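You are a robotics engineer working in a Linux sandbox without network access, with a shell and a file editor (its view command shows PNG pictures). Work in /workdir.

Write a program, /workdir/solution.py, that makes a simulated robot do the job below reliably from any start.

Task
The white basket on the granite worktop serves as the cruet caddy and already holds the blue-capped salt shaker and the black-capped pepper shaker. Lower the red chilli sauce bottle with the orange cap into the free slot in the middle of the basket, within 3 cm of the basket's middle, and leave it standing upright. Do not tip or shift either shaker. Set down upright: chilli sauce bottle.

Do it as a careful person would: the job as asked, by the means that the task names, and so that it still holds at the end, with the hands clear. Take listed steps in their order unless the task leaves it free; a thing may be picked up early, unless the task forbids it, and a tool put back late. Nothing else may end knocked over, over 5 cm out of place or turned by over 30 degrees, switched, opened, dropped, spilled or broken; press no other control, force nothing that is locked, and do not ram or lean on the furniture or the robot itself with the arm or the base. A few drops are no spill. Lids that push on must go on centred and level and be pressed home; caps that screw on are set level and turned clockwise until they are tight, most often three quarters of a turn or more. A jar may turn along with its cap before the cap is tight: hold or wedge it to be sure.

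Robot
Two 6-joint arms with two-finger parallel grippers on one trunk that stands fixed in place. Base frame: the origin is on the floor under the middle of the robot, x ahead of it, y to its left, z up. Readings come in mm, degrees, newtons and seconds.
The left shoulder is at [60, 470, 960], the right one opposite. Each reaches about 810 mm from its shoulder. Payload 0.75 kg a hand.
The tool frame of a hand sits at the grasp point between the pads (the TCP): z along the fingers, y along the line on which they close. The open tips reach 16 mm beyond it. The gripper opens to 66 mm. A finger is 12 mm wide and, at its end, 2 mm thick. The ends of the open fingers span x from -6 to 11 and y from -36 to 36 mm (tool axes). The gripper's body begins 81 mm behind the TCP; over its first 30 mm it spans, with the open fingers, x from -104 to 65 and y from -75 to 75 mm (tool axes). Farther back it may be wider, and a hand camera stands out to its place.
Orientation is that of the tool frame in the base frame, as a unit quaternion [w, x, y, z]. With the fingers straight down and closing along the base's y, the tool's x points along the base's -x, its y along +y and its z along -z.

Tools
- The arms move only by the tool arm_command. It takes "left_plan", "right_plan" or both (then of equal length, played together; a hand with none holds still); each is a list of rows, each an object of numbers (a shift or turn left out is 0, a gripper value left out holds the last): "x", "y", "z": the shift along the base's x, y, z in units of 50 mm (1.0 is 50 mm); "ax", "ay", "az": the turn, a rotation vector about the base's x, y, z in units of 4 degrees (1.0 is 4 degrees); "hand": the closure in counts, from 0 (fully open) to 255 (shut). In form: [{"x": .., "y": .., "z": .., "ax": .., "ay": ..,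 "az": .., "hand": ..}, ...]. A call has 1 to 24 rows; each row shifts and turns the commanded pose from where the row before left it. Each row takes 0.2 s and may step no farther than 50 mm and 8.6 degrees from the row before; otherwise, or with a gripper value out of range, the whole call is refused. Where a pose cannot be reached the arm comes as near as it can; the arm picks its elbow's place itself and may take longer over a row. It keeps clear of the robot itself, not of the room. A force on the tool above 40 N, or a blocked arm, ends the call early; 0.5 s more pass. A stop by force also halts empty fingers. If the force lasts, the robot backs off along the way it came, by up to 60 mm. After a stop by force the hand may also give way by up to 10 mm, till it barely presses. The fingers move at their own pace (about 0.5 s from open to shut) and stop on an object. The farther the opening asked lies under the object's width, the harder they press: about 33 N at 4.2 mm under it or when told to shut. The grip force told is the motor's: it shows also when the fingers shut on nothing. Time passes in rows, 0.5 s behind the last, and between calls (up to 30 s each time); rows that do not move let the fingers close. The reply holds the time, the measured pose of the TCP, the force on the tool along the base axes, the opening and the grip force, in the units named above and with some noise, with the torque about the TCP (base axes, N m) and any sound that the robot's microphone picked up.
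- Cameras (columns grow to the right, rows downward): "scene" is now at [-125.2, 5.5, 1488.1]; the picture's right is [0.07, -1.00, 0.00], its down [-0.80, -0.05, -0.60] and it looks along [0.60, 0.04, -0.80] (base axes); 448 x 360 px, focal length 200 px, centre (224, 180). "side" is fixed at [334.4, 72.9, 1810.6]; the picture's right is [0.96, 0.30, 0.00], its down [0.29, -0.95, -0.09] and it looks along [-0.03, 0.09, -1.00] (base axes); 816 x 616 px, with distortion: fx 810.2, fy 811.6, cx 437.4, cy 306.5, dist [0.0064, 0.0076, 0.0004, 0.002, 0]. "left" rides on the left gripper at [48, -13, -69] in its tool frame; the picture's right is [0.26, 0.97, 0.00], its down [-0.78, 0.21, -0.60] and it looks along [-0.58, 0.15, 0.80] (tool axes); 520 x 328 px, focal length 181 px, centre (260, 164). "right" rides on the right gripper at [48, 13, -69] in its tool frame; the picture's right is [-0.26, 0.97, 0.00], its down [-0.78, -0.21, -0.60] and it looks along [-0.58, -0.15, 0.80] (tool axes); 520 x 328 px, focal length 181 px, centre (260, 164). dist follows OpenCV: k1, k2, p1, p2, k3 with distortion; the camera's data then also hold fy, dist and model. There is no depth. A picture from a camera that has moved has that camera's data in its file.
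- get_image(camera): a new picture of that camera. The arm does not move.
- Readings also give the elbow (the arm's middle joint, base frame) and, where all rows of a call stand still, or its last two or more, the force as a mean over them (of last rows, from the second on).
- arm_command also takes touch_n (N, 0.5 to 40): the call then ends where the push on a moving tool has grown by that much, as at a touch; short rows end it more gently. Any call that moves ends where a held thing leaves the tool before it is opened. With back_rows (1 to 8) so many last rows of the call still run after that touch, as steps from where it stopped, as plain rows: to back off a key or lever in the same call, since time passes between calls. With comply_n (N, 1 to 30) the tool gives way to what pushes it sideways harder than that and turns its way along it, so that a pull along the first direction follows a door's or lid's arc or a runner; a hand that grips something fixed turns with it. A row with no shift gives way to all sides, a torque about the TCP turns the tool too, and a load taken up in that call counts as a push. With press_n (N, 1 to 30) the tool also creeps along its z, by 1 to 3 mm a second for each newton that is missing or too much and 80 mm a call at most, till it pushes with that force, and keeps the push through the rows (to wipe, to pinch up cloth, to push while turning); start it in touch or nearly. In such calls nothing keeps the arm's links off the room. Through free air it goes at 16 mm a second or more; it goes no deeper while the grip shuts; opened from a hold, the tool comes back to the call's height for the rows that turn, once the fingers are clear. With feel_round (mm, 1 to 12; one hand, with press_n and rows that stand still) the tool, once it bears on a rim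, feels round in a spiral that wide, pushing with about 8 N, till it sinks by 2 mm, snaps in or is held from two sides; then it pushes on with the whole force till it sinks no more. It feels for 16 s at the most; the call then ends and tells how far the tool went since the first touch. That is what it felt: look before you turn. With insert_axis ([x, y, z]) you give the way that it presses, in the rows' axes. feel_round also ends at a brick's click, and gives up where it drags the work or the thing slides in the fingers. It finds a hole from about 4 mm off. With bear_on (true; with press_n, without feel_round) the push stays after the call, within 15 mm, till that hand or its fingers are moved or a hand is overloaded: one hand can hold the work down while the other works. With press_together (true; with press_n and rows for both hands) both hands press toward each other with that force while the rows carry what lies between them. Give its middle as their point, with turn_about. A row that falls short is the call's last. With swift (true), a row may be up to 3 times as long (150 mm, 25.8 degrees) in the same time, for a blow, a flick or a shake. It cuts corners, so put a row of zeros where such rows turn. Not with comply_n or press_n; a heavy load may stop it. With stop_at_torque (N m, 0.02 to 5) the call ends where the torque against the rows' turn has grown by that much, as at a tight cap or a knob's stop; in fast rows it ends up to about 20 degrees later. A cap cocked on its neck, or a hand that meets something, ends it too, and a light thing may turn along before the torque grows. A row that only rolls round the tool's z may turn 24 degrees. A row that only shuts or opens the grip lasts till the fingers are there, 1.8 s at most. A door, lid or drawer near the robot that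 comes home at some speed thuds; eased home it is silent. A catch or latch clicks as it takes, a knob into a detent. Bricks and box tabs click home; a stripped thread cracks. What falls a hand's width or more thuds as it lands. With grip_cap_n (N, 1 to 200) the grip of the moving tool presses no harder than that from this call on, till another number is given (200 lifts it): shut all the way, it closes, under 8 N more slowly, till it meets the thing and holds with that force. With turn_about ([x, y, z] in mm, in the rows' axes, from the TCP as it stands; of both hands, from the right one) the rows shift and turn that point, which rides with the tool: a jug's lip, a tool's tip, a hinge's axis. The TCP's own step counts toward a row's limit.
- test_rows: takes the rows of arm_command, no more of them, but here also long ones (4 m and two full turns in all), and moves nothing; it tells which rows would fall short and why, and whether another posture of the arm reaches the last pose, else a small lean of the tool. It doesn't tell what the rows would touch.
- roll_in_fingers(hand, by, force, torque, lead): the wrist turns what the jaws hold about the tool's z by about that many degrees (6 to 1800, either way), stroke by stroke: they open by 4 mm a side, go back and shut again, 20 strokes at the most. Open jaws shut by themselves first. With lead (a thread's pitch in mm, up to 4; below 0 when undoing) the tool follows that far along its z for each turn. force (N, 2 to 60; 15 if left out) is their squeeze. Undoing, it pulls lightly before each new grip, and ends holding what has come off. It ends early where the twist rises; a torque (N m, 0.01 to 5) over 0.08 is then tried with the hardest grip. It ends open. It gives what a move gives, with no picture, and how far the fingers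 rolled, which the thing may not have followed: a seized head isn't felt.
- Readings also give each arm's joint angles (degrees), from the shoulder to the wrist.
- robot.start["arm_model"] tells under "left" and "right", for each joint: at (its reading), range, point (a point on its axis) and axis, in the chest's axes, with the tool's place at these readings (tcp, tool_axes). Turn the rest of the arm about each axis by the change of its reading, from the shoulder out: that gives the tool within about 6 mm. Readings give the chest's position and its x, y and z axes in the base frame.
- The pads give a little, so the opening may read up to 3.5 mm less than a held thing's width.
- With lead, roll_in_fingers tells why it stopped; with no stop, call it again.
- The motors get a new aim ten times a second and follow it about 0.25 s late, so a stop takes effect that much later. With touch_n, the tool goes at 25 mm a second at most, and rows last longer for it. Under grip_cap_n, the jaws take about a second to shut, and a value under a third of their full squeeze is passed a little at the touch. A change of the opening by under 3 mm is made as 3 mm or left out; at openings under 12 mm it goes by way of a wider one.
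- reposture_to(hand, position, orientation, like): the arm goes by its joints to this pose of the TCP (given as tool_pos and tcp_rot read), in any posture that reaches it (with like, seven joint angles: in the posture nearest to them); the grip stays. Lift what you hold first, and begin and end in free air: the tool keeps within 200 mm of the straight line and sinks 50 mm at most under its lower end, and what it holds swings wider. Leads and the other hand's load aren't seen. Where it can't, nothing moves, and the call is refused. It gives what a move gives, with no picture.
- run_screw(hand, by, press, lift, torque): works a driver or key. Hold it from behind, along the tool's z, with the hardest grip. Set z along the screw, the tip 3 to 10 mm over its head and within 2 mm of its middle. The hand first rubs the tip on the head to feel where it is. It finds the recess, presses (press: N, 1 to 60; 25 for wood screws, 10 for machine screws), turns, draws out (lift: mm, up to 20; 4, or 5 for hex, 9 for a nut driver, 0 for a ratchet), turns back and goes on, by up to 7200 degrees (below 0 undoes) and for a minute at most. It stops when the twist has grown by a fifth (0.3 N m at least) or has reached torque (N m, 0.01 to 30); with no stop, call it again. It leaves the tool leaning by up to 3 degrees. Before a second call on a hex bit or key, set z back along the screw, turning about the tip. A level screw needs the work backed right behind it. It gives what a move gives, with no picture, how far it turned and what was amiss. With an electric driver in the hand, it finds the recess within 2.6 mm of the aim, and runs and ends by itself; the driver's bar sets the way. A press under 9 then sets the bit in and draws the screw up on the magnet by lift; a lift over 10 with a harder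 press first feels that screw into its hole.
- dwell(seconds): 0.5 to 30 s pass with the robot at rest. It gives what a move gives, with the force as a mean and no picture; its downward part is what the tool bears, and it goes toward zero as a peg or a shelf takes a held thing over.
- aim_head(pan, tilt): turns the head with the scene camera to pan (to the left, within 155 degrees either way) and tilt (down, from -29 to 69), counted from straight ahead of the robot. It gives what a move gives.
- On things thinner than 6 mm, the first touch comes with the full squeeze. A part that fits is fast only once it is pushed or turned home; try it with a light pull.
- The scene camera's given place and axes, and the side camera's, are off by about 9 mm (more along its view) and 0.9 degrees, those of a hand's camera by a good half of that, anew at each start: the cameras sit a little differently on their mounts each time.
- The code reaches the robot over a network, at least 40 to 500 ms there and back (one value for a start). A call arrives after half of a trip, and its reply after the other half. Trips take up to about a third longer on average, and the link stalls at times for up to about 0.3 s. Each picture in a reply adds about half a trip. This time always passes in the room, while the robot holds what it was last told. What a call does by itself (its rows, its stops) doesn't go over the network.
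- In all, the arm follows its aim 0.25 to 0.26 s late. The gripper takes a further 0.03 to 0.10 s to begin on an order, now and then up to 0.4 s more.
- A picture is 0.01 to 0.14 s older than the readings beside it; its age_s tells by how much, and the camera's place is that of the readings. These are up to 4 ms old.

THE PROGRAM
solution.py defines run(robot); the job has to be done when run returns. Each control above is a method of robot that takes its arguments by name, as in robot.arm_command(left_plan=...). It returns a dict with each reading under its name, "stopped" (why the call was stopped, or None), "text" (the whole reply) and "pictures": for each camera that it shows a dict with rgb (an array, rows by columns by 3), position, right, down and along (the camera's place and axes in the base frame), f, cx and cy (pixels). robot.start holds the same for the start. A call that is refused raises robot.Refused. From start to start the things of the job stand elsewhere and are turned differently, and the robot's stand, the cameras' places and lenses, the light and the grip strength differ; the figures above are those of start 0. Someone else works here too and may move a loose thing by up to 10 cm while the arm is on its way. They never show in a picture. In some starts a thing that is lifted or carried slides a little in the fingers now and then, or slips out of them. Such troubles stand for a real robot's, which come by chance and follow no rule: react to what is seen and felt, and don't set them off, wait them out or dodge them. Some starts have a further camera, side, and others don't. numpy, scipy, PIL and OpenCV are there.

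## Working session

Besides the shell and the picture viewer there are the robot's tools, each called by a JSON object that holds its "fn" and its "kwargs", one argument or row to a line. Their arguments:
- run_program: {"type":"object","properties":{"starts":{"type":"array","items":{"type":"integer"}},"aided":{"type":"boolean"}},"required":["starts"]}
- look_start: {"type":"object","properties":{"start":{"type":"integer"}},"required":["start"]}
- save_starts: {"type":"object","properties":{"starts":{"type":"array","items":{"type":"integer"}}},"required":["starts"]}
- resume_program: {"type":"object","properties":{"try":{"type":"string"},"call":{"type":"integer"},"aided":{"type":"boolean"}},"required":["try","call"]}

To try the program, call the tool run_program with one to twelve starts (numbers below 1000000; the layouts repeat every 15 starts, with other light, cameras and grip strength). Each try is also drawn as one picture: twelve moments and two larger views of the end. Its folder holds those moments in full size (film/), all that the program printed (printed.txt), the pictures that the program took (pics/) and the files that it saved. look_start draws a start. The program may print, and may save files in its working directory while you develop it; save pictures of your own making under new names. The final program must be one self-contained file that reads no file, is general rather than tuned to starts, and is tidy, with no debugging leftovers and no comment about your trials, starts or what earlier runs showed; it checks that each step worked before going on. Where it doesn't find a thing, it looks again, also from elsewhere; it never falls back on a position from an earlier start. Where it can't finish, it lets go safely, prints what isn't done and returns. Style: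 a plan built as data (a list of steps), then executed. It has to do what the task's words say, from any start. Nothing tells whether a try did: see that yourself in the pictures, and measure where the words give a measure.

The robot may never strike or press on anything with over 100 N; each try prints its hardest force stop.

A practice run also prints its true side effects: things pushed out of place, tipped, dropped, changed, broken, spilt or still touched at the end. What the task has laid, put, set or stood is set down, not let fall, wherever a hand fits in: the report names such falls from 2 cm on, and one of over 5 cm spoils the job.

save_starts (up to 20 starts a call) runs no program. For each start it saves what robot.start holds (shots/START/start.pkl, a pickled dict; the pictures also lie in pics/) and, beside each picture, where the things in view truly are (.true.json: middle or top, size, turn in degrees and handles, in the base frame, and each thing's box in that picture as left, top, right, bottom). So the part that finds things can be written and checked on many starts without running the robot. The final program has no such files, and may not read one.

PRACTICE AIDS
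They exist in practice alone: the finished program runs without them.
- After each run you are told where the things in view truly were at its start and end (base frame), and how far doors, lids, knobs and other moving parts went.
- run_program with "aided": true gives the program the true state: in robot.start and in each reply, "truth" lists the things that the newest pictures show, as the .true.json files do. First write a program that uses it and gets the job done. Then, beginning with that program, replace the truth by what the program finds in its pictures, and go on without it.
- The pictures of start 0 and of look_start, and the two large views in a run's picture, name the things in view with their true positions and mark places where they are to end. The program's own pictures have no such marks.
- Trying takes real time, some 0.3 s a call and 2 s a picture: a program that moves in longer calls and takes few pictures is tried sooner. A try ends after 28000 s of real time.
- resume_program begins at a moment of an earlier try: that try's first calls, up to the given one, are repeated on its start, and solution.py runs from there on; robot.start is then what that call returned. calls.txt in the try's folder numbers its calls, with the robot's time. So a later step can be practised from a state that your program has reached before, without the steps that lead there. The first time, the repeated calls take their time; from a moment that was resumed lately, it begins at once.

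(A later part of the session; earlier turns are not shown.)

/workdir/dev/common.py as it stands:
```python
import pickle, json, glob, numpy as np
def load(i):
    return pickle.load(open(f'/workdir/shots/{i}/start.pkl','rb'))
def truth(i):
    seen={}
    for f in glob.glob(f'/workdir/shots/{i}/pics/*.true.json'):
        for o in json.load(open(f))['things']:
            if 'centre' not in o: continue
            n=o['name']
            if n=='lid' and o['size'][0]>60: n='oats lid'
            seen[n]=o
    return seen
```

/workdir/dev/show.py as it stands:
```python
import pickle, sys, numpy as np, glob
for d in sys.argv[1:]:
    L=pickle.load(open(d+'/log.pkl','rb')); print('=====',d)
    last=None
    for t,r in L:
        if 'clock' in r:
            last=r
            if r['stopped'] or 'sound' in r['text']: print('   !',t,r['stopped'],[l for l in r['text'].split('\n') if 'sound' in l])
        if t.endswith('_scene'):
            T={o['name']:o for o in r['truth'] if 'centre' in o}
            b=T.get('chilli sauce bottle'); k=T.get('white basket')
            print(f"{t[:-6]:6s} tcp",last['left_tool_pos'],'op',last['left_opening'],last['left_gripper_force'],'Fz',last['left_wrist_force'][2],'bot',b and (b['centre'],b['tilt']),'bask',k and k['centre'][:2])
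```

{"fn": "run_program", "kwargs": {
  "starts": [1,2,3,4,5,6,7,8,9,10,11,12],
  "aided": true
}}

```text
start 1: the program ran to its end; ended at 38 s after 44 calls; force stops 0; side effects: none; picture: runs/004_start1/film.png
truly, at the start (base frame, mm): chilli sauce bottle middle [392.0, 198.0, 964.0], turned 59.0 degrees; white basket top [563.0, 145.0, 884.0], turned -90.0 degrees; salt shaker middle [563.0, 220.0, 932.0], turned -90.0 degrees; pepper shaker middle [563.0, 70.0, 932.0], turned -90.0 degrees; yellow plate middle [530.0, -470.0, 895.0], turned -90.0 degrees; lid middle [392.0, 198.0, 1043.0], turned 59.0 degrees; lemon reamer middle [530.0, -665.0, 915.0], turned -90.0 degrees; steel scourer middle [425.0, -735.0, 896.0], turned -90.0 degrees; salt flip cap middle [561.0, 220.0, 982.0], turned to -0.0 degrees (shut 0.0, open 125.0); tap spout middle [718.0, -289.0, 968.0], turned to 0.0 degrees (shut -25.0, open 20.0); yellow cup middle [470.0, -845.0, 905.0], turned -90.0 degrees; tap lever middle [790.0, -380.0, 997.0], turned to -0.0 degrees (shut 0.0, open 28.0); plate stand middle [770.0, -570.0, 948.0], turned -90.0 degrees; pepper flip cap middle [561.0, 70.0, 982.0], turned to -0.0 degrees (shut 0.0, open 125.0); patterned plate middle [804.0, -570.0, 1003.0], turned -90.0 degrees; white basket middle [563.0, 145.0, 925.0], turned -90.0 degrees
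truly, at the end (base frame, mm): chilli sauce bottle middle [560.0, 146.0, 968.0], turned 55.0 degrees; white basket top [563.0, 145.0, 884.0], turned -90.0 degrees; salt shaker middle [563.0, 220.0, 932.0], turned -90.0 degrees; pepper shaker middle [563.0, 70.0, 932.0], turned -90.0 degrees; lid middle [560.0, 146.0, 1047.0], turned 55.0 degrees; salt flip cap middle [561.0, 220.0, 982.0], turned to -0.0 degrees (shut 0.0, open 125.0); pepper flip cap middle [561.0, 70.0, 982.0], turned to -0.0 degrees (shut 0.0, open 125.0); white basket middle [563.0, 145.0, 925.0], turned -90.0 degrees; yellow plate middle [530.0, -470.0, 895.0], turned -90.0 degrees; lemon reamer middle [530.0, -665.0, 915.0], turned -90.0 degrees; steel scourer middle [425.0, -735.0, 896.0], turned -90.0 degrees; tap spout middle [718.0, -289.0, 968.0], turned to 0.0 degrees (shut -25.0, open 20.0); lid middle [795.0, 445.0, 1102.0], turned -95.0 degrees; yellow cup middle [470.0, -845.0, 905.0], turned -90.0 degrees; tap lever middle [790.0, -380.0, 997.0], turned to -0.0 degrees (shut 0.0, open 28.0); plate stand middle [770.0, -570.0, 948.0], turned -90.0 degrees
truly, parts that move: salt flip cap turns from 0 (shut) to 125 (open) degrees: -0 at the start, -0 to -0 on the way, -0 at the end; tap spout turns from -25 (shut) to 20 (open) degrees: 0 at the start, 0 to 0 on the way, 0 at the end; tap lever turns from 0 (shut) to 28 (open) degrees: -0 at the start, -0 to -0 on the way, -0 at the end; pepper flip cap turns from 0 (shut) to 125 (open) degrees: -0 at the start, -0 to -0 on the way, -0 at the end

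start 2: the program ran to its end; ended at 59 s after 44 calls; force stops 0; side effects: none; picture: runs/004_start2/film.png
truly, at the start (base frame, mm): chilli sauce bottle middle [292.0, 188.0, 964.0], turned -12.0 degrees; white basket top [462.0, 195.0, 884.0], turned -90.0 degrees; salt shaker middle [462.0, 270.0, 932.0], turned -90.0 degrees; pepper shaker middle [462.0, 120.0, 932.0], turned -90.0 degrees; yellow plate middle [480.0, -420.0, 895.0], turned -90.0 degrees; lemon reamer middle [480.0, -615.0, 915.0], turned -90.0 degrees; salt flip cap middle [460.0, 270.0, 982.0], turned to -0.0 degrees (shut 0.0, open 125.0); lid middle [292.0, 188.0, 1043.0], turned -12.0 degrees; steel scourer middle [375.0, -685.0, 896.0], turned -90.0 degrees; white basket middle [462.0, 195.0, 925.0], turned -90.0 degrees; pepper flip cap middle [460.0, 120.0, 982.0], turned to -0.0 degrees (shut 0.0, open 125.0); yellow cup middle [420.0, -795.0, 905.0], turned -90.0 degrees; plate stand middle [720.0, -520.0, 948.0], turned -90.0 degrees; patterned plate middle [754.0, -520.0, 1003.0], turned -90.0 degrees; tap spout middle [668.0, -239.0, 968.0], turned to 0.0 degrees (shut -25.0, open 20.0); tap lever middle [740.0, -330.0, 997.0], turned to -0.0 degrees (shut 0.0, open 28.0)
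truly, at the end (base frame, mm): chilli sauce bottle middle [466.0, 202.0, 968.0], turned -9.0 degrees; white basket top [462.0, 195.0, 884.0], turned -90.0 degrees; salt shaker middle [462.0, 270.0, 932.0], turned -90.0 degrees; pepper shaker middle [462.0, 120.0, 932.0], turned -90.0 degrees; lid middle [466.0, 202.0, 1047.0], turned -9.0 degrees; salt flip cap middle [460.0, 270.0, 982.0], turned to -0.0 degrees (shut 0.0, open 125.0); pepper flip cap middle [460.0, 120.0, 982.0], turned to -0.0 degrees (shut 0.0, open 125.0); yellow plate middle [480.0, -420.0, 895.0], turned -90.0 degrees; white basket middle [462.0, 195.0, 925.0], turned -90.0 degrees; lemon reamer middle [480.0, -615.0, 915.0], turned -90.0 degrees; steel scourer middle [375.0, -685.0, 896.0], turned -90.0 degrees; yellow cup middle [420.0, -795.0, 905.0], turned -90.0 degrees; plate stand middle [720.0, -520.0, 948.0], turned -90.0 degrees; patterned plate middle [754.0, -520.0, 1003.0], turned -90.0 degrees; tap spout middle [668.0, -239.0, 968.0], turned to 0.0 degrees (shut -25.0, open 20.0); tap lever middle [740.0, -330.0, 997.0], turned to -0.0 degrees (shut 0.0, open 28.0)
truly, parts that move: salt flip cap turns from 0 (shut) to 125 (open) degrees: -0 at the start, -0 to -0 on the way, -0 at the end; pepper flip cap turns from 0 (shut) to 125 (open) degrees: -0 at the start, -0 to -0 on the way, -0 at the end; tap spout turns from -25 (shut) to 20 (open) degrees: 0 at the start, 0 to 0 on the way, 0 at the end; tap lever turns from 0 (shut) to 28 (open) degrees: -0 at the start, -0 to -0 on the way, -0 at the end

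start 3: the program ran to its end; ended at 39 s after 44 calls; force stops 0; side effects: none; picture: runs/004_start3/film.png
truly, at the start (base frame, mm): chilli sauce bottle middle [324.0, 211.0, 964.0], turned 78.0 degrees; white basket top [526.0, 145.0, 884.0], turned -90.0 degrees; salt shaker middle [526.0, 220.0, 932.0], turned -90.0 degrees; pepper shaker middle [526.0, 70.0, 932.0], turned -90.0 degrees; lid middle [324.0, 211.0, 1043.0], turned 78.0 degrees; yellow plate middle [480.0, -470.0, 895.0], turned -90.0 degrees; salt flip cap middle [524.0, 220.0, 982.0], turned to -0.0 degrees (shut 0.0, open 125.0); lemon reamer middle [480.0, -665.0, 915.0], turned -90.0 degrees; steel scourer middle [375.0, -735.0, 896.0], turned -90.0 degrees; white basket middle [526.0, 145.0, 925.0], turned -90.0 degrees; pepper flip cap middle [524.0, 70.0, 982.0], turned to -0.0 degrees (shut 0.0, open 125.0); tap spout middle [668.0, -289.0, 968.0], turned to 0.0 degrees (shut -25.0, open 20.0); tap lever middle [740.0, -380.0, 997.0], turned to -0.0 degrees (shut 0.0, open 28.0); plate stand middle [720.0, -570.0, 948.0], turned -90.0 degrees; patterned plate middle [754.0, -570.0, 1003.0], turned -90.0 degrees; yellow cup middle [420.0, -845.0, 905.0], turned -90.0 degrees
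truly, at the end (base frame, mm): chilli sauce bottle middle [526.0, 140.0, 968.0], turned 80.0 degrees; white basket top [526.0, 145.0, 884.0], turned -90.0 degrees; salt shaker middle [526.0, 220.0, 932.0], turned -90.0 degrees; pepper shaker middle [526.0, 70.0, 932.0], turned -90.0 degrees; lid middle [526.0, 140.0, 1047.0], turned 80.0 degrees; salt flip cap middle [524.0, 220.0, 982.0], turned to -0.0 degrees (shut 0.0, open 125.0); yellow plate middle [480.0, -470.0, 895.0], turned -90.0 degrees; pepper flip cap middle [524.0, 70.0, 982.0], turned to -0.0 degrees (shut 0.0, open 125.0); white basket middle [526.0, 145.0, 925.0], turned -90.0 degrees; lemon reamer middle [480.0, -665.0, 915.0], turned -90.0 degrees; steel scourer middle [375.0, -735.0, 896.0], turned -90.0 degrees; tap spout middle [668.0, -289.0, 968.0], turned to 0.0 degrees (shut -25.0, open 20.0); tap lever middle [740.0, -380.0, 997.0], turned to -0.0 degrees (shut 0.0, open 28.0); plate stand middle [720.0, -570.0, 948.0], turned -90.0 degrees; patterned plate middle [754.0, -570.0, 1003.0], turned -90.0 degrees; lid middle [745.0, 445.0, 1102.0], turned -95.0 degrees
truly, parts that move: salt flip cap turns from 0 (shut) to 125 (open) degrees: -0 at the start, -0 to -0 on the way, -0 at the end; pepper flip cap turns from 0 (shut) to 125 (open) degrees: -0 at the start, -0 to -0 on the way, -0 at the end; tap spout turns from -25 (shut) to 20 (open) degrees: 0 at the start, 0 to 0 on the way, 0 at the end; tap lever turns from 0 (shut) to 28 (open) degrees: -0 at the start, -0 to -0 on the way, -0 at the end

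start 4: the program ran to its end; ended at 41 s after 44 calls; force stops 0; side effects: none; picture: runs/004_start4/film.png
truly, at the start (base frame, mm): chilli sauce bottle middle [393.0, 163.0, 964.0], turned -71.0 degrees; white basket top [541.0, 195.0, 884.0], turned -90.0 degrees; salt shaker middle [541.0, 270.0, 932.0], turned -90.0 degrees; pepper shaker middle [541.0, 120.0, 932.0], turned -90.0 degrees; lid middle [393.0, 163.0, 1043.0], turned -71.0 degrees; yellow plate middle [480.0, -420.0, 895.0], turned -90.0 degrees; lemon reamer middle [480.0, -615.0, 915.0], turned -90.0 degrees; steel scourer middle [375.0, -685.0, 896.0], turned -90.0 degrees; salt flip cap middle [539.0, 270.0, 982.0], turned to -0.0 degrees (shut 0.0, open 125.0); pepper flip cap middle [539.0, 120.0, 982.0], turned to -0.0 degrees (shut 0.0, open 125.0); white basket middle [541.0, 195.0, 925.0], turned -90.0 degrees; yellow cup middle [420.0, -795.0, 905.0], turned -90.0 degrees; plate stand middle [720.0, -520.0, 948.0], turned -90.0 degrees; patterned plate middle [754.0, -520.0, 1003.0], turned -90.0 degrees; tap spout middle [668.0, -239.0, 968.0], turned to 0.0 degrees (shut -25.0, open 20.0); tap lever middle [740.0, -330.0, 997.0], turned to -0.0 degrees (shut 0.0, open 28.0)
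truly, at the end (base frame, mm): chilli sauce bottle middle [393.0, 161.0, 964.0], turned -73.0 degrees; white basket top [541.0, 195.0, 884.0], turned -90.0 degrees; salt shaker middle [541.0, 270.0, 932.0], turned -90.0 degrees; pepper shaker middle [541.0, 120.0, 932.0], turned -90.0 degrees; lid middle [393.0, 161.0, 1043.0], turned -73.0 degrees; salt flip cap middle [539.0, 270.0, 982.0], turned to -0.0 degrees (shut 0.0, open 125.0); pepper flip cap middle [539.0, 120.0, 982.0], turned to -0.0 degrees (shut 0.0, open 125.0); yellow plate middle [480.0, -420.0, 895.0], turned -90.0 degrees; white basket middle [541.0, 195.0, 925.0], turned -90.0 degrees; lemon reamer middle [480.0, -615.0, 915.0], turned -90.0 degrees; steel scourer middle [375.0, -685.0, 896.0], turned -90.0 degrees; yellow cup middle [420.0, -795.0, 905.0], turned -90.0 degrees; plate stand middle [720.0, -520.0, 948.0], turned -90.0 degrees; patterned plate middle [754.0, -520.0, 1003.0], turned -90.0 degrees; tap spout middle [668.0, -239.0, 968.0], turned to 0.0 degrees (shut -25.0, open 20.0); tap lever middle [740.0, -330.0, 997.0], turned to -0.0 degrees (shut 0.0, open 28.0)
truly, parts that move: salt flip cap turns from 0 (shut) to 125 (open) degrees: -0 at the start, -0 to -0 on the way, -0 at the end; pepper flip cap turns from 0 (shut) to 125 (open) degrees: -0 at the start, -0 to -0 on the way, -0 at the end; tap spout turns from -25 (shut) to 20 (open) degrees: 0 at the start, 0 to 0 on the way, 0 at the end; tap lever turns from 0 (shut) to 28 (open) degrees: -0 at the start, -0 to -0 on the way, -0 at the end

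start 5: the program ran to its end; ended at 43 s after 45 calls; force stops 0; side effects: none; picture: runs/004_start5/film.png
truly, at the start (base frame, mm): chilli sauce bottle middle [333.0, 118.0, 964.0], turned 83.0 degrees; white basket top [478.0, 195.0, 884.0], turned -90.0 degrees; salt shaker middle [478.0, 270.0, 932.0], turned -90.0 degrees; pepper shaker middle [478.0, 120.0, 932.0], turned -90.0 degrees; lid middle [333.0, 118.0, 1043.0], turned 83.0 degrees; salt flip cap middle [476.0, 270.0, 982.0], turned to -0.0 degrees (shut 0.0, open 125.0); pepper flip cap middle [476.0, 120.0, 982.0], turned to -0.0 degrees (shut 0.0, open 125.0); white basket middle [478.0, 195.0, 925.0], turned -90.0 degrees; lid middle [745.0, 495.0, 1102.0], turned -95.0 degrees; oats jar middle [745.0, 495.0, 996.0], turned -95.0 degrees; tap spout middle [668.0, -239.0, 968.0], turned to 0.0 degrees (shut -25.0, open 20.0)
truly, at the end (base frame, mm): chilli sauce bottle middle [480.0, 195.0, 968.0], turned 101.0 degrees; white basket top [478.0, 195.0, 884.0], turned -90.0 degrees; salt shaker middle [478.0, 270.0, 932.0], turned -90.0 degrees; pepper shaker middle [478.0, 120.0, 932.0], turned -90.0 degrees; lid middle [480.0, 195.0, 1047.0], turned 101.0 degrees; salt flip cap middle [476.0, 270.0, 982.0], turned to -0.0 degrees (shut 0.0, open 125.0); pepper flip cap middle [476.0, 120.0, 982.0], turned to -0.0 degrees (shut 0.0, open 125.0); white basket middle [478.0, 195.0, 925.0], turned -90.0 degrees; yellow plate middle [480.0, -420.0, 895.0], turned -90.0 degrees; lemon reamer middle [480.0, -615.0, 915.0], turned -90.0 degrees; steel scourer middle [375.0, -685.0, 896.0], turned -90.0 degrees; tap spout middle [668.0, -239.0, 968.0], turned to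 0.0 degrees (shut -25.0, open 20.0); lid middle [745.0, 495.0, 1102.0], turned -95.0 degrees; oats jar middle [745.0, 495.0, 996.0], turned -95.0 degrees; tap lever middle [740.0, -330.0, 997.0], turned to -0.0 degrees (shut 0.0, open 28.0)
truly, parts that move: salt flip cap turns from 0 (shut) to 125 (open) degrees: -0 at the start, -0 to -0 on the way, -0 at the end; pepper flip cap turns from 0 (shut) to 125 (open) degrees: -0 at the start, -0 to -0 on the way, -0 at the end; tap spout turns from -25 (shut) to 20 (open) degrees: 0 at the start, 0 to 0 on the way, 0 at the end; tap lever turns from 0 (shut) to 28 (open) degrees: -0 at the start, -0 to -0 on the way, -0 at the end

start 6: the program ran to its end; ended at 52 s after 44 calls; force stops 0; side effects: none; picture: runs/004_start6/film.png
truly, at the start (base frame, mm): chilli sauce bottle middle [387.0, 119.0, 964.0], turned -141.0 degrees; white basket top [552.0, 195.0, 884.0], turned -90.0 degrees; salt shaker middle [552.0, 270.0, 932.0], turned -90.0 degrees; pepper shaker middle [552.0, 120.0, 932.0], turned -90.0 degrees; yellow plate middle [480.0, -420.0, 895.0], turned -90.0 degrees; salt flip cap middle [550.0, 270.0, 982.0], turned to -0.0 degrees (shut 0.0, open 125.0); lemon reamer middle [480.0, -615.0, 915.0], turned -90.0 degrees; lid middle [387.0, 119.0, 1043.0], turned -141.0 degrees; steel scourer middle [375.0, -685.0, 896.0], turned -90.0 degrees; white basket middle [552.0, 195.0, 925.0], turned -90.0 degrees; pepper flip cap middle [550.0, 120.0, 982.0], turned to -0.0 degrees (shut 0.0, open 125.0); lid middle [745.0, 495.0, 1102.0], turned -95.0 degrees; yellow cup middle [420.0, -795.0, 905.0], turned -90.0 degrees; plate stand middle [720.0, -520.0, 948.0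], turned -90.0 degrees; oats jar middle [745.0, 495.0, 996.0], turned -95.0 degrees; patterned plate middle [754.0, -520.0, 1003.0], turned -90.0 degrees
truly, at the end (base frame, mm): chilli sauce bottle middle [379.0, 118.0, 964.0], turned -134.0 degrees; white basket top [552.0, 195.0, 884.0], turned -90.0 degrees; salt shaker middle [552.0, 270.0, 932.0], turned -90.0 degrees; pepper shaker middle [552.0, 120.0, 932.0], turned -90.0 degrees; salt flip cap middle [550.0, 270.0, 982.0], turned to -0.0 degrees (shut 0.0, open 125.0); lid middle [379.0, 118.0, 1043.0], turned -134.0 degrees; pepper flip cap middle [550.0, 120.0, 982.0], turned to -0.0 degrees (shut 0.0, open 125.0); yellow plate middle [480.0, -420.0, 895.0], turned -90.0 degrees; white basket middle [552.0, 195.0, 925.0], turned -90.0 degrees; lemon reamer middle [480.0, -615.0, 915.0], turned -90.0 degrees; steel scourer middle [375.0, -685.0, 896.0], turned -90.0 degrees; yellow cup middle [420.0, -795.0, 905.0], turned -90.0 degrees; plate stand middle [720.0, -520.0, 948.0], turned -90.0 degrees; patterned plate middle [754.0, -520.0, 1003.0], turned -90.0 degrees; tap spout middle [668.0, -239.0, 968.0], turned to 0.0 degrees (shut -25.0, open 20.0); tap lever middle [740.0, -330.0, 997.0], turned to -0.0 degrees (shut 0.0, open 28.0)
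truly, parts that move: salt flip cap turns from 0 (shut) to 125 (open) degrees: -0 at the start, -0 to -0 on the way, -0 at the end; pepper flip cap turns from 0 (shut) to 125 (open) degrees: -0 at the start, -0 to -0 on the way, -0 at the end; tap spout turns from -25 (shut) to 20 (open) degrees: 0 at the start, 0 to 0 on the way, 0 at the end; tap lever turns from 0 (shut) to 28 (open) degrees: -0 at the start, -0 to -0 on the way, -0 at the end

start 7: the program ran to its end; ended at 42 s after 45 calls; force stops 0; side effects: none; picture: runs/004_start7/film.png
truly, at the start (base frame, mm): chilli sauce bottle middle [346.0, 204.0, 964.0], turned 168.0 degrees; white basket top [505.0, 145.0, 884.0], turned -90.0 degrees; salt shaker middle [505.0, 220.0, 932.0], turned -90.0 degrees; pepper shaker middle [505.0, 70.0, 932.0], turned -90.0 degrees; lid middle [346.0, 204.0, 1043.0], turned 168.0 degrees; salt flip cap middle [503.0, 220.0, 982.0], turned to -0.0 degrees (shut 0.0, open 125.0); pepper flip cap middle [503.0, 70.0, 982.0], turned to -0.0 degrees (shut 0.0, open 125.0); white basket middle [505.0, 145.0, 925.0], turned -90.0 degrees
truly, at the end (base frame, mm): chilli sauce bottle middle [359.0, 218.0, 964.0], turned 163.0 degrees; white basket top [505.0, 145.0, 884.0], turned -90.0 degrees; salt shaker middle [505.0, 220.0, 932.0], turned -90.0 degrees; pepper shaker middle [505.0, 70.0, 932.0], turned -90.0 degrees; lid middle [359.0, 218.0, 1043.0], turned 163.0 degrees; salt flip cap middle [503.0, 220.0, 982.0], turned to -0.0 degrees (shut 0.0, open 125.0); pepper flip cap middle [503.0, 70.0, 982.0], turned to -0.0 degrees (shut 0.0, open 125.0); white basket middle [505.0, 145.0, 925.0], turned -90.0 degrees; yellow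 plate middle [480.0, -470.0, 895.0], turned -90.0 degrees; lemon reamer middle [480.0, -665.0, 915.0], turned -90.0 degrees; tap spout middle [668.0, -289.0, 968.0], turned to 0.0 degrees (shut -25.0, open 20.0); lid middle [745.0, 445.0, 1102.0], turned -95.0 degrees; oats jar middle [745.0, 445.0, 996.0], turned -95.0 degrees; steel scourer middle [375.0, -735.0, 896.0], turned -90.0 degrees; tap lever middle [740.0, -380.0, 997.0], turned to -0.0 degrees (shut 0.0, open 28.0)
truly, parts that move: salt flip cap turns from 0 (shut) to 125 (open) degrees: -0 at the start, -0 to -0 on the way, -0 at the end; pepper flip cap turns from 0 (shut) to 125 (open) degrees: -0 at the start, -0 to -0 on the way, -0 at the end; tap spout turns from -25 (shut) to 20 (open) degrees: 0 at the start, 0 to 0 on the way, 0 at the end; tap lever turns from 0 (shut) to 28 (open) degrees: -0 at the start, -0 to -0 on the way, -0 at the end

start 8: the program ran to its end; ended at 42 s after 44 calls; force stops 0; side effects: none; picture: runs/004_start8/film.png
truly, at the start (base frame, mm): chilli sauce bottle middle [408.0, 134.0, 964.0], turned -165.0 degrees; white basket top [542.0, 195.0, 884.0], turned -90.0 degrees; salt shaker middle [542.0, 270.0, 932.0], turned -90.0 degrees; pepper shaker middle [542.0, 120.0, 932.0], turned -90.0 degrees; yellow plate middle [480.0, -420.0, 895.0], turned -90.0 degrees; salt flip cap middle [540.0, 270.0, 982.0], turned to -0.0 degrees (shut 0.0, open 125.0); lemon reamer middle [480.0, -615.0, 915.0], turned -90.0 degrees; lid middle [408.0, 134.0, 1043.0], turned -165.0 degrees; steel scourer middle [375.0, -685.0, 896.0], turned -90.0 degrees; white basket middle [542.0, 195.0, 925.0], turned -90.0 degrees; pepper flip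 cap middle [540.0, 120.0, 982.0], turned to -0.0 degrees (shut 0.0, open 125.0); lid middle [745.0, 495.0, 1102.0], turned -95.0 degrees; oats jar middle [745.0, 495.0, 996.0], turned -95.0 degrees; yellow cup middle [420.0, -795.0, 905.0], turned -90.0 degrees; plate stand middle [720.0, -520.0, 948.0], turned -90.0 degrees; patterned plate middle [754.0, -520.0, 1003.0], turned -90.0 degrees
truly, at the end (base frame, mm): chilli sauce bottle middle [538.0, 194.0, 968.0], turned -151.0 degrees; white basket top [542.0, 195.0, 884.0], turned -90.0 degrees; salt shaker middle [542.0, 270.0, 932.0], turned -90.0 degrees; pepper shaker middle [542.0, 120.0, 932.0], turned -90.0 degrees; lid middle [538.0, 194.0, 1047.0], turned -151.0 degrees; salt flip cap middle [540.0, 270.0, 982.0], turned to -0.0 degrees (shut 0.0, open 125.0); pepper flip cap middle [540.0, 120.0, 982.0], turned to -0.0 degrees (shut 0.0, open 125.0); yellow plate middle [480.0, -420.0, 895.0], turned -90.0 degrees; white basket middle [542.0, 195.0, 925.0], turned -90.0 degrees; lemon reamer middle [480.0, -615.0, 915.0], turned -90.0 degrees; steel scourer middle [375.0, -685.0, 896.0], turned -90.0 degrees; yellow cup middle [420.0, -795.0, 905.0], turned -90.0 degrees; plate stand middle [720.0, -520.0, 948.0], turned -90.0 degrees; patterned plate middle [754.0, -520.0, 1003.0], turned -90.0 degrees; tap spout middle [668.0, -239.0, 968.0], turned to 0.0 degrees (shut -25.0, open 20.0); tap lever middle [740.0, -330.0, 997.0], turned to -0.0 degrees (shut 0.0, open 28.0)
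truly, parts that move: salt flip cap turns from 0 (shut) to 125 (open) degrees: -0 at the start, -0 to -0 on the way, -0 at the end; pepper flip cap turns from 0 (shut) to 125 (open) degrees: -0 at the start, -0 to -0 on the way, -0 at the end; tap spout turns from -25 (shut) to 20 (open) degrees: 0 at the start, 0 to 0 on the way, 0 at the end; tap lever turns from 0 (shut) to 28 (open) degrees: -0 at the start, -0 to -0 on the way, -0 at the end

start 9: the program ran to its end; ended at 55 s after 45 calls; force stops 0; side effects: none; picture: runs/004_start9/film.png
truly, at the start (base frame, mm): chilli sauce bottle middle [416.0, 157.0, 964.0], turned 54.0 degrees; white basket top [548.0, 195.0, 884.0], turned -90.0 degrees; salt shaker middle [548.0, 270.0, 932.0], turned -90.0 degrees; pepper shaker middle [548.0, 120.0, 932.0], turned -90.0 degrees; lid middle [416.0, 157.0, 1043.0], turned 54.0 degrees; salt flip cap middle [546.0, 270.0, 982.0], turned to -0.0 degrees (shut 0.0, open 125.0); pepper flip cap middle [546.0, 120.0, 982.0], turned to -0.0 degrees (shut 0.0, open 125.0); white basket middle [548.0, 195.0, 925.0], turned -90.0 degrees; tap spout middle [668.0, -239.0, 968.0], turned to 0.0 degrees (shut -25.0, open 20.0)
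truly, at the end (base frame, mm): chilli sauce bottle middle [545.0, 194.0, 968.0], turned 61.0 degrees; white basket top [548.0, 195.0, 884.0], turned -90.0 degrees; salt shaker middle [548.0, 270.0, 932.0], turned -90.0 degrees; pepper shaker middle [548.0, 120.0, 932.0], turned -90.0 degrees; lid middle [545.0, 194.0, 1047.0], turned 61.0 degrees; salt flip cap middle [546.0, 270.0, 982.0], turned to -0.0 degrees (shut 0.0, open 125.0); pepper flip cap middle [546.0, 120.0, 982.0], turned to -0.0 degrees (shut 0.0, open 125.0); white basket middle [548.0, 195.0, 925.0], turned -90.0 degrees; yellow plate middle [480.0, -420.0, 895.0], turned -90.0 degrees; lemon reamer middle [480.0, -615.0, 915.0], turned -90.0 degrees; lid middle [745.0, 495.0, 1102.0], turned -95.0 degrees; steel scourer middle [375.0, -685.0, 896.0], turned -90.0 degrees; oats jar middle [745.0, 495.0, 996.0], turned -95.0 degrees; tap spout middle [668.0, -239.0, 968.0], turned to 0.0 degrees (shut -25.0, open 20.0); tap lever middle [740.0, -330.0, 997.0], turned to -0.0 degrees (shut 0.0, open 28.0)
truly, parts that move: salt flip cap turns from 0 (shut) to 125 (open) degrees: -0 at the start, -0 to -0 on the way, -0 at the end; pepper flip cap turns from 0 (shut) to 125 (open) degrees: -0 at the start, -0 to -0 on the way, -0 at the end; tap spout turns from -25 (shut) to 20 (open) degrees: 0 at the start, 0 to 0 on the way, 0 at the end; tap lever turns from 0 (shut) to 28 (open) degrees: -0 at the start, -0 to -0 on the way, -0 at the end

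start 10: the program ran to its end; ended at 35 s after 44 calls; force stops 0; side effects: none; picture: runs/004_start10/film.png
truly, at the start (base frame, mm): chilli sauce bottle middle [357.0, 185.0, 964.0], turned -58.0 degrees; white basket top [501.0, 145.0, 884.0], turned -90.0 degrees; salt shaker middle [501.0, 220.0, 932.0], turned -90.0 degrees; pepper shaker middle [501.0, 70.0, 932.0], turned -90.0 degrees; lid middle [357.0, 185.0, 1043.0], turned -58.0 degrees; yellow plate middle [480.0, -470.0, 895.0], turned -90.0 degrees; salt flip cap middle [499.0, 220.0, 982.0], turned to -0.0 degrees (shut 0.0, open 125.0); lemon reamer middle [480.0, -665.0, 915.0], turned -90.0 degrees; white basket middle [501.0, 145.0, 925.0], turned -90.0 degrees; pepper flip cap middle [499.0, 70.0, 982.0], turned to -0.0 degrees (shut 0.0, open 125.0); steel scourer middle [375.0, -735.0, 896.0], turned -90.0 degrees; tap spout middle [668.0, -289.0, 968.0], turned to 0.0 degrees (shut -25.0, open 20.0); tap lever middle [740.0, -380.0, 997.0], turned to -0.0 degrees (shut 0.0, open 28.0); plate stand middle [720.0, -570.0, 948.0], turned -90.0 degrees; patterned plate middle [754.0, -570.0, 1003.0], turned -90.0 degrees; yellow cup middle [420.0, -845.0, 905.0], turned -90.0 degrees
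truly, at the end (base frame, mm): chilli sauce bottle middle [502.0, 143.0, 968.0], turned -50.0 degrees; white basket top [501.0, 145.0, 884.0], turned -90.0 degrees; salt shaker middle [501.0, 220.0, 932.0], turned -90.0 degrees; pepper shaker middle [501.0, 70.0, 932.0], turned -90.0 degrees; lid middle [502.0, 143.0, 1047.0], turned -50.0 degrees; salt flip cap middle [499.0, 220.0, 982.0], turned to -0.0 degrees (shut 0.0, open 125.0); yellow plate middle [480.0, -470.0, 895.0], turned -90.0 degrees; pepper flip cap middle [499.0, 70.0, 982.0], turned to -0.0 degrees (shut 0.0, open 125.0); white basket middle [501.0, 145.0, 925.0], turned -90.0 degrees; lemon reamer middle [480.0, -665.0, 915.0], turned -90.0 degrees; steel scourer middle [375.0, -735.0, 896.0], turned -90.0 degrees; tap spout middle [668.0, -289.0, 968.0], turned to 0.0 degrees (shut -25.0, open 20.0); tap lever middle [740.0, -380.0, 997.0], turned to -0.0 degrees (shut 0.0, open 28.0); plate stand middle [720.0, -570.0, 948.0], turned -90.0 degrees; patterned plate middle [754.0, -570.0, 1003.0], turned -90.0 degrees; lid middle [745.0, 445.0, 1102.0], turned -95.0 degrees
truly, parts that move: salt flip cap turns from 0 (shut) to 125 (open) degrees: -0 at the start, -0 to -0 on the way, -0 at the end; pepper flip cap turns from 0 (shut) to 125 (open) degrees: -0 at the start, -0 to -0 on the way, -0 at the end; tap spout turns from -25 (shut) to 20 (open) degrees: 0 at the start, 0 to 0 on the way, 0 at the end; tap lever turns from 0 (shut) to 28 (open) degrees: -0 at the start, -0 to -0 on the way, -0 at the end

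start 11: the program ran to its end; ended at 65 s after 45 calls; force stops 0; side effects: none; picture: runs/004_start11/film.png
truly, at the start (base frame, mm): chilli sauce bottle middle [495.0, 64.0, 964.0], turned 66.0 degrees; white basket top [639.0, 221.0, 884.0], turned -90.0 degrees; salt shaker middle [639.0, 296.0, 932.0], turned -90.0 degrees; pepper shaker middle [639.0, 146.0, 932.0], turned -90.0 degrees; lid middle [495.0, 64.0, 1043.0], turned 66.0 degrees; pepper flip cap middle [637.0, 146.0, 982.0], turned to -0.0 degrees (shut 0.0, open 125.0); salt flip cap middle [637.0, 296.0, 982.0], turned to -0.0 degrees (shut 0.0, open 125.0); white basket middle [639.0, 221.0, 925.0], turned -90.0 degrees
truly, at the end (base frame, mm): chilli sauce bottle middle [638.0, 220.0, 968.0], turned 85.0 degrees; white basket top [639.0, 221.0, 884.0], turned -90.0 degrees; salt shaker middle [639.0, 296.0, 932.0], turned -90.0 degrees; pepper shaker middle [639.0, 146.0, 932.0], turned -90.0 degrees; lid middle [638.0, 220.0, 1047.0], turned 85.0 degrees; salt flip cap middle [637.0, 296.0, 982.0], turned to -0.0 degrees (shut 0.0, open 125.0); pepper flip cap middle [637.0, 146.0, 982.0], turned to -0.0 degrees (shut 0.0, open 125.0); white basket middle [639.0, 221.0, 925.0], turned -90.0 degrees; lid middle [745.0, 445.0, 1102.0], turned -95.0 degrees; oats jar middle [745.0, 445.0, 996.0], turned -95.0 degrees; yellow plate middle [480.0, -470.0, 895.0], turned -90.0 degrees; lemon reamer middle [480.0, -665.0, 915.0], turned -90.0 degrees; tap spout middle [668.0, -289.0, 968.0], turned to 0.0 degrees (shut -25.0, open 20.0); steel scourer middle [375.0, -735.0, 896.0], turned -90.0 degrees; soap dish middle [700.0, 650.0, 1218.0], turned -90.0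 degrees; tap lever middle [740.0, -380.0, 997.0], turned to -0.0 degrees (shut 0.0, open 28.0)
truly, parts that move: pepper flip cap turns from 0 (shut) to 125 (open) degrees: -0 at the start, -0 to -0 on the way, -0 at the end; salt flip cap turns from 0 (shut) to 125 (open) degrees: -0 at the start, -0 to -0 on the way, -0 at the end; tap spout turns from -25 (shut) to 20 (open) degrees: 0 at the start, 0 to 0 on the way, 0 at the end; tap lever turns from 0 (shut) to 28 (open) degrees: -0 at the start, -0 to -0 on the way, -0 at the end; washer water tap turns from 0 (shut) to 90 (open) degrees: 0 at the start, 0 to 0 on the way, 0 at the end

start 12: the program ran to its end; ended at 42 s after 44 calls; force stops 0; side effects: none; picture: runs/004_start12/film.png
truly, at the start (base frame, mm): chilli sauce bottle middle [292.0, 236.0, 964.0], turned -67.0 degrees; white basket top [539.0, 245.0, 884.0], turned -90.0 degrees; salt shaker middle [539.0, 320.0, 932.0], turned -90.0 degrees; pepper shaker middle [539.0, 170.0, 932.0], turned -90.0 degrees; lemon reamer middle [480.0, -565.0, 915.0], turned -90.0 degrees; yellow plate middle [480.0, -370.0, 895.0], turned -90.0 degrees; steel scourer middle [375.0, -635.0, 896.0], turned -90.0 degrees; lid middle [292.0, 236.0, 1043.0], turned -67.0 degrees; salt flip cap middle [537.0, 320.0, 982.0], turned to -0.0 degrees (shut 0.0, open 125.0); yellow cup middle [420.0, -745.0, 905.0], turned -90.0 degrees; plate stand middle [720.0, -470.0, 948.0], turned -90.0 degrees; patterned plate middle [754.0, -470.0, 1003.0], turned -90.0 degrees; white basket middle [539.0, 245.0, 925.0], turned -90.0 degrees; pepper flip cap middle [537.0, 170.0, 982.0], turned to -0.0 degrees (shut 0.0, open 125.0);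 vinegar bottle middle [565.0, -815.0, 1004.0], turned -110.0 degrees; tap lever middle [740.0, -280.0, 997.0], turned to -0.0 degrees (shut 0.0, open 28.0)
truly, at the end (base frame, mm): chilli sauce bottle middle [535.0, 243.0, 968.0], turned -53.0 degrees; white basket top [539.0, 245.0, 884.0], turned -90.0 degrees; salt shaker middle [539.0, 320.0, 932.0], turned -90.0 degrees; pepper shaker middle [539.0, 170.0, 932.0], turned -90.0 degrees; lid middle [535.0, 243.0, 1047.0], turned -53.0 degrees; salt flip cap middle [537.0, 320.0, 982.0], turned to -0.0 degrees (shut 0.0, open 125.0); pepper flip cap middle [537.0, 170.0, 982.0], turned to -0.0 degrees (shut 0.0, open 125.0); lemon reamer middle [480.0, -565.0, 915.0], turned -90.0 degrees; yellow plate middle [480.0, -370.0, 895.0], turned -90.0 degrees; white basket middle [539.0, 245.0, 925.0], turned -90.0 degrees; steel scourer middle [375.0, -635.0, 896.0], turned -90.0 degrees; yellow cup middle [420.0, -745.0, 905.0], turned -90.0 degrees; plate stand middle [720.0, -470.0, 948.0], turned -90.0 degrees; patterned plate middle [754.0, -470.0, 1003.0], turned -90.0 degrees; lid middle [745.0, 545.0, 1102.0], turned -95.0 degrees; vinegar bottle middle [565.0, -815.0, 1004.0], turned -110.0 degrees
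truly, parts that move: salt flip cap turns from 0 (shut) to 125 (open) degrees: -0 at the start, -0 to -0 on the way, -0 at the end; pepper flip cap turns from 0 (shut) to 125 (open) degrees: -0 at the start, -0 to -0 on the way, -0 at the end; tap lever turns from 0 (shut) to 28 (open) degrees: -0 at the start, -0 to -0 on the way, -0 at the end
```

```bash
cd /workdir; python3 dev/show.py runs/004_start{4,6,7} | grep -v -E "^(park|half|down|touch|open|back|over)" | cut -c1-170; for i in 1 2 3 5 8 9 10 11 12; do python3 dev/show.py runs/004_start$i | awk '/^(shut|lift0|lift|over|down) /{printf "%s op %s z %s bz %s tilt %s | ", $1,$7,$5,$14,$15} /!/{if ($2!="touch") print}END{print ""}'; done
```

```text
===== runs/004_start4
look   tcp [323.0, 226.5, 1103.6] op 66.0 0.0 Fz 7.3 bot ([393.0, 163.0, 964.0], 0) bask [541.0, 195.0]
near   tcp [359.6, 193.5, 1050.0] op 66.0 0.1 Fz -0.1 bot ([393.0, 163.0, 964.0], 0) bask [541.0, 195.0]
in     tcp [394.4, 161.8, 1023.0] op 66.0 0.0 Fz -3.2 bot ([393.0, 163.0, 964.0], 0) bask [541.0, 195.0]
shut   tcp [395.3, 162.2, 1023.6] op 33.6 21.7 Fz 1.1 bot ([393.0, 163.0, 964.0], 0) bask [541.0, 195.0]
lift0  tcp [394.6, 162.8, 1033.2] op 27.2 22.4 Fz -11.9 bot ([384.0, 163.0, 967.0], 4) bask [541.0, 195.0]
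   ! lift stopped in row 5 (left hand): the held thing left the tool; the commanded pose is now the measured one []
lift   tcp [397.4, 158.4, 1101.4] op 0.0 16.5 Fz -1.1 bot ([393.0, 161.0, 964.0], 0) bask [541.0, 195.0]
===== runs/004_start6
look   tcp [318.8, 187.6, 1109.1] op 66.1 0.0 Fz 6.7 bot ([387.0, 119.0, 964.0], 0) bask [552.0, 195.0]
near   tcp [356.9, 152.1, 1050.2] op 66.1 0.1 Fz -3.2 bot ([387.0, 119.0, 964.0], 0) bask [552.0, 195.0]
in     tcp [386.9, 119.1, 1022.7] op 66.1 0.0 Fz -3.8 bot ([387.0, 119.0, 964.0], 0) bask [552.0, 195.0]
shut   tcp [387.7, 118.2, 1024.6] op 33.9 29.0 Fz 3.3 bot ([385.0, 118.0, 964.0], 1) bask [552.0, 195.0]
lift0  tcp [386.8, 118.0, 1037.0] op 25.8 33.1 Fz -9.0 bot ([381.0, 123.0, 968.0], 2) bask [552.0, 195.0]
   ! lift stopped in row 5 (left hand): the held thing left the tool; the commanded pose is now the measured one []
lift   tcp [391.3, 115.9, 1100.0] op 0.0 25.5 Fz -4.5 bot ([379.0, 118.0, 964.0], 0) bask [552.0, 195.0]
===== runs/004_start7
look   tcp [276.9, 266.6, 1103.4] op 66.0 0.0 Fz 7.8 bot ([346.0, 204.0, 964.0], 0) bask [505.0, 145.0]
near   tcp [312.4, 234.4, 1050.9] op 66.0 0.0 Fz 2.3 bot ([346.0, 204.0, 964.0], 0) bask [505.0, 145.0]
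in     tcp [346.3, 204.3, 1021.5] op 66.0 0.1 Fz -2.1 bot ([346.0, 204.0, 964.0], 0) bask [505.0, 145.0]
shut   tcp [346.3, 203.0, 1022.5] op 36.4 33.6 Fz 0.3 bot ([348.0, 206.0, 964.0], 0) bask [505.0, 145.0]
lift0  tcp [348.0, 202.6, 1038.7] op 34.8 32.4 Fz -11.3 bot ([348.0, 209.0, 979.0], 4) bask [505.0, 145.0]
   ! lift stopped in row 5 (left hand): the held thing left the tool; the commanded pose is now the measured one []
lift   tcp [348.7, 202.0, 1103.2] op 0.0 25.8 Fz 2.1 bot ([359.0, 218.0, 964.0], 0) bask [505.0, 145.0]
shut op 33.6 z 1022.4] bz 965.0], tilt 2) | lift0 op 33.6 z 1034.2] bz 977.0], tilt 3) | lift op 33.6 z 1145.5] bz 1088.0], tilt 3) | over op 33.6 z 1147.7] bz 1090.0], tilt 3) | down op 33.6 z 1050.0] bz 992.0], tilt 3) | 
shut op 32.8 z 1022.1] bz 965.0], tilt 3) | lift0 op 32.7 z 1038.7] bz 982.0], tilt 3) | lift op 32.7 z 1148.6] bz 1092.0], tilt 3) | over op 24.8 z 1147.9] bz 1082.0], tilt 7) | down op 24.8 z 1058.0] bz 991.0], tilt 7) | 
shut op 38.1 z 1024.4] bz 965.0], tilt 4) | lift0 op 34.6 z 1037.1] bz 975.0], tilt 6) | lift op 34.6 z 1148.4] bz 1086.0], tilt 7) | over op 34.6 z 1147.3] bz 1084.0], tilt 7) | down op 34.6 z 1050.0] bz 987.0], tilt 7) | 
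shut op 39.2 z 1021.7] bz 965.0], tilt 2) | lift0 op 39.2 z 1036.7] bz 980.0], tilt 3) | lift op 39.2 z 1144.8] bz 1088.0], tilt 2) | over op 39.2 z 1147.3] bz 1091.0], tilt 3) | down op 39.2 z 1060.1] bz 1003.0], tilt 2) | 
shut op 31.9 z 1024.7] bz 965.0], tilt 3) | lift0 op 31.9 z 1035.0] bz 975.0], tilt 4) | lift op 31.9 z 1142.9] bz 1083.0], tilt 3) | over op 31.9 z 1150.1] bz 1091.0], tilt 3) | down op 31.9 z 1058.5] bz 999.0], tilt 3) | 
shut op 33.2 z 1024.1] bz 964.0], tilt 0) | lift0 op 26.9 z 1032.6] bz 967.0], tilt 3) | lift op 26.9 z 1146.6] bz 1081.0], tilt 5) | over op 26.9 z 1146.8] bz 1080.0], tilt 5) | down op 26.9 z 1058.0] bz 991.0], tilt 4) | 
shut op 35.7 z 1025.5] bz 964.0], tilt 1) | lift0 op 31.9 z 1034.7] bz 971.0], tilt 2) | lift op 31.9 z 1146.4] bz 1082.0], tilt 4) | over op 31.9 z 1148.3] bz 1084.0], tilt 4) | down op 31.7 z 1058.0] bz 993.0], tilt 4) | 
shut op 39.2 z 1023.2] bz 965.0], tilt 5) | lift0 op 39.2 z 1038.0] bz 981.0], tilt 5) | lift op 39.2 z 1154.6] bz 1097.0], tilt 4) | over op 39.2 z 1146.0] bz 1086.0], tilt 5) | down op 39.0 z 1058.5] bz 999.0], tilt 5) | 
shut op 37.2 z 1023.0] bz 964.0], tilt 1) | lift0 op 31.9 z 1040.5] bz 977.0], tilt 3) | lift op 26.0 z 1150.3] bz 1080.0], tilt 6) | over op 26.0 z 1146.5] bz 1075.0], tilt 6) | down op 26.0 z 1058.9] bz 988.0], tilt 6) | 
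```

```bash
cd /workdir; cat >> dev/common.py <<'EOF'
def runlog(d):
    return pickle.load(open(f'/workdir/runs/{d}/log.pkl','rb'))
def pic(L,tag,k=0):
    r=[r for t,r in L if t==tag][k]; return list(r['pictures'].values())[0], r
def reading_before(L,tag,k=0):
    last=None; n=0
    for t,r in L:
        if 'clock' in r: last=r
        if t==tag:
            if n==k: return last
            n+=1
def montage(ims,cols,path):
    from PIL import Image
    ims=list(ims)
    while len(ims)%cols: ims.append(ims[0]*0)
    Image.fromarray(np.vstack([np.hstack(ims[r*cols:r*cols+cols]) for r in range(len(ims)//cols)])).save(path)
EOF
python3 -c "
import sys; sys.path.insert(0,'dev')
from common import *
import cv2
ims=[]
for i in [1,2,3,5,7,11]:
    L=runlog(f'004_start{i}')
    ims.append(pic(L,'in_left')[0]['rgb'][:260,150:370])
for i in [1,2,3,5,7,11]:
    L=runlog(f'004_start{i}')
    ims.append(pic(L,'near_left')[0]['rgb'][:260,150:370])
ims=[cv2.resize(i,None,fx=1.3,fy=1.3,interpolation=cv2.INTER_CUBIC) for i in ims]
montage(ims,6,'dev/m.png')
"
```

```text
(no output)
```

View /workdir/dev/m.png

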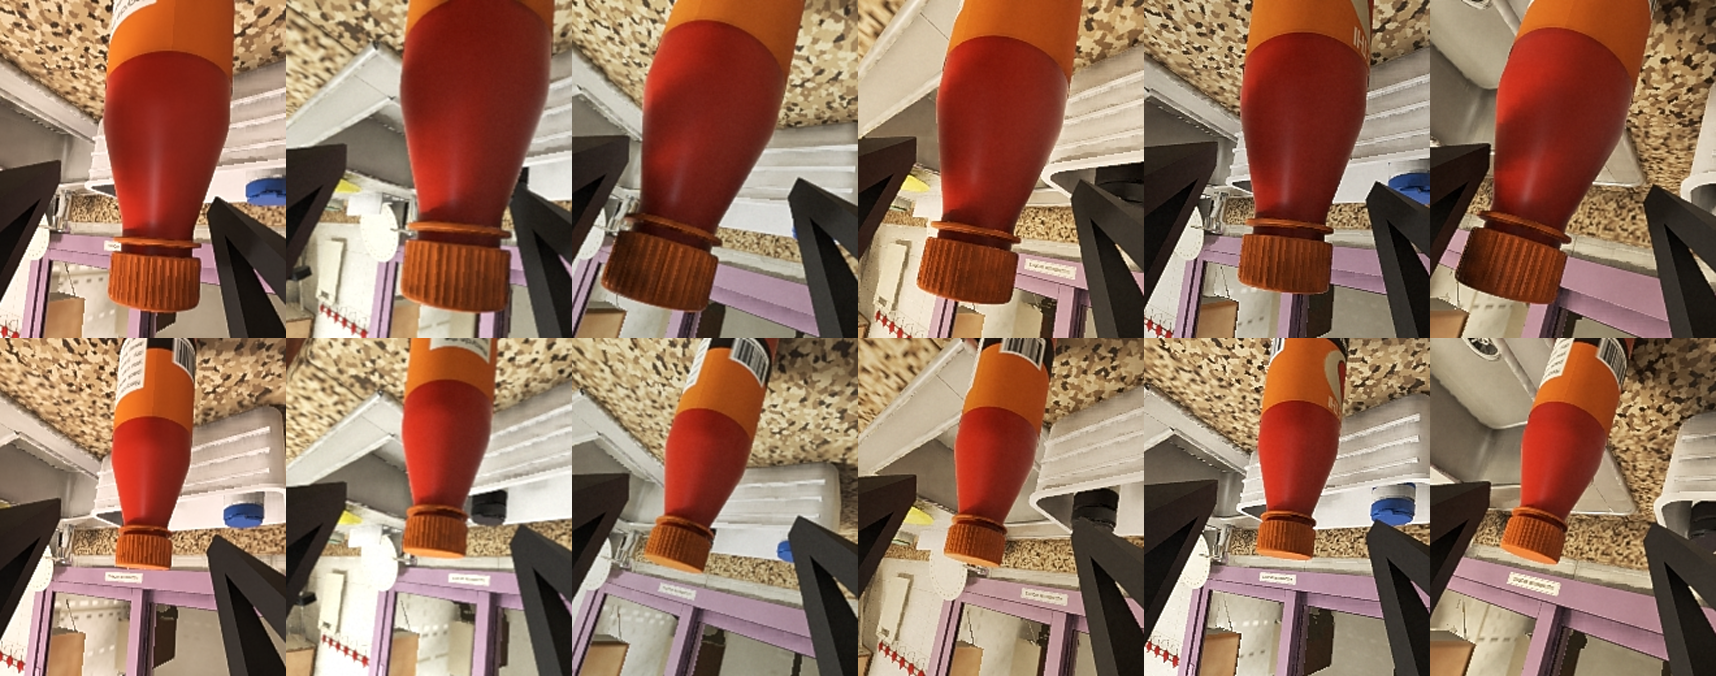

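```bash
cd /workdir; python3 -c "
import sys; sys.path.insert(0,'dev')
from common import *
import cv2
from scipy.spatial.transform import Rotation as Rot
ims=[]
for i in [1,3,6,11]:
    L=runlog(f'004_start{i}')
    P=[L[0][1]['pictures']['left']['rgb'],pic(L,'park_left')[0]['rgb'],pic(L,'look_left')[0]['rgb']]
    m=np.max(P,0)
    ims.append(np.clip(cv2.resize(m[80:230,130:390],None,fx=3,fy=3,interpolation=cv2.INTER_CUBIC)*1.6,0,255).astype(np.uint8))
montage(ims,2,'dev/m.png')
s=load(0); c=s['pictures']['left']; q=s['left_tcp_rot']; R=Rot.from_quat([q[1],q[2],q[3],q[0]]).as_matrix()
C=R.T@(c['position']-s['left_tool_pos']); A=np.array([c['right'],c['down'],c['along']])@R
print(C,A)
for p in [(-6,-33,16),(6,-33,16),(11,-33,16),(-6,33,16),(6,33,16),(11,33,16),(0,0,0)]:
    d=A@(np.array(p)-C); print(p,260+181.3*d[0]/d[2],164+181.3*d[1]/d[2],d[2])
"
```

```text
[ 47.39448448 -12.31486159 -69.76644627] [[ 0.25576052  0.96680805 -0.0017031 ]
 [-0.77663168  0.20433296 -0.59586223]
 [-0.57571741  0.15372896  0.80307831]]
(-6, -33, 16) 196.45525430337935 137.93640171340732 96.43740162077735
(6, -33, 16) 197.76686349737497 117.05258285789763 89.52879274930154
(11, -33, 16) 198.37509528382665 107.36814140340832 86.65020571951996
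(-6, 33, 16) 311.04486985482515 163.35732640880428 106.58351303321757
(6, 33, 16) 320.1653363345307 146.3612743081855 99.67490416174178
(11, 33, 16) 324.3497730754774 138.56354762182318 96.7963171319602
(0, 0, 0) 259.28858279083033 159.21934444276226 85.20690000000003
```

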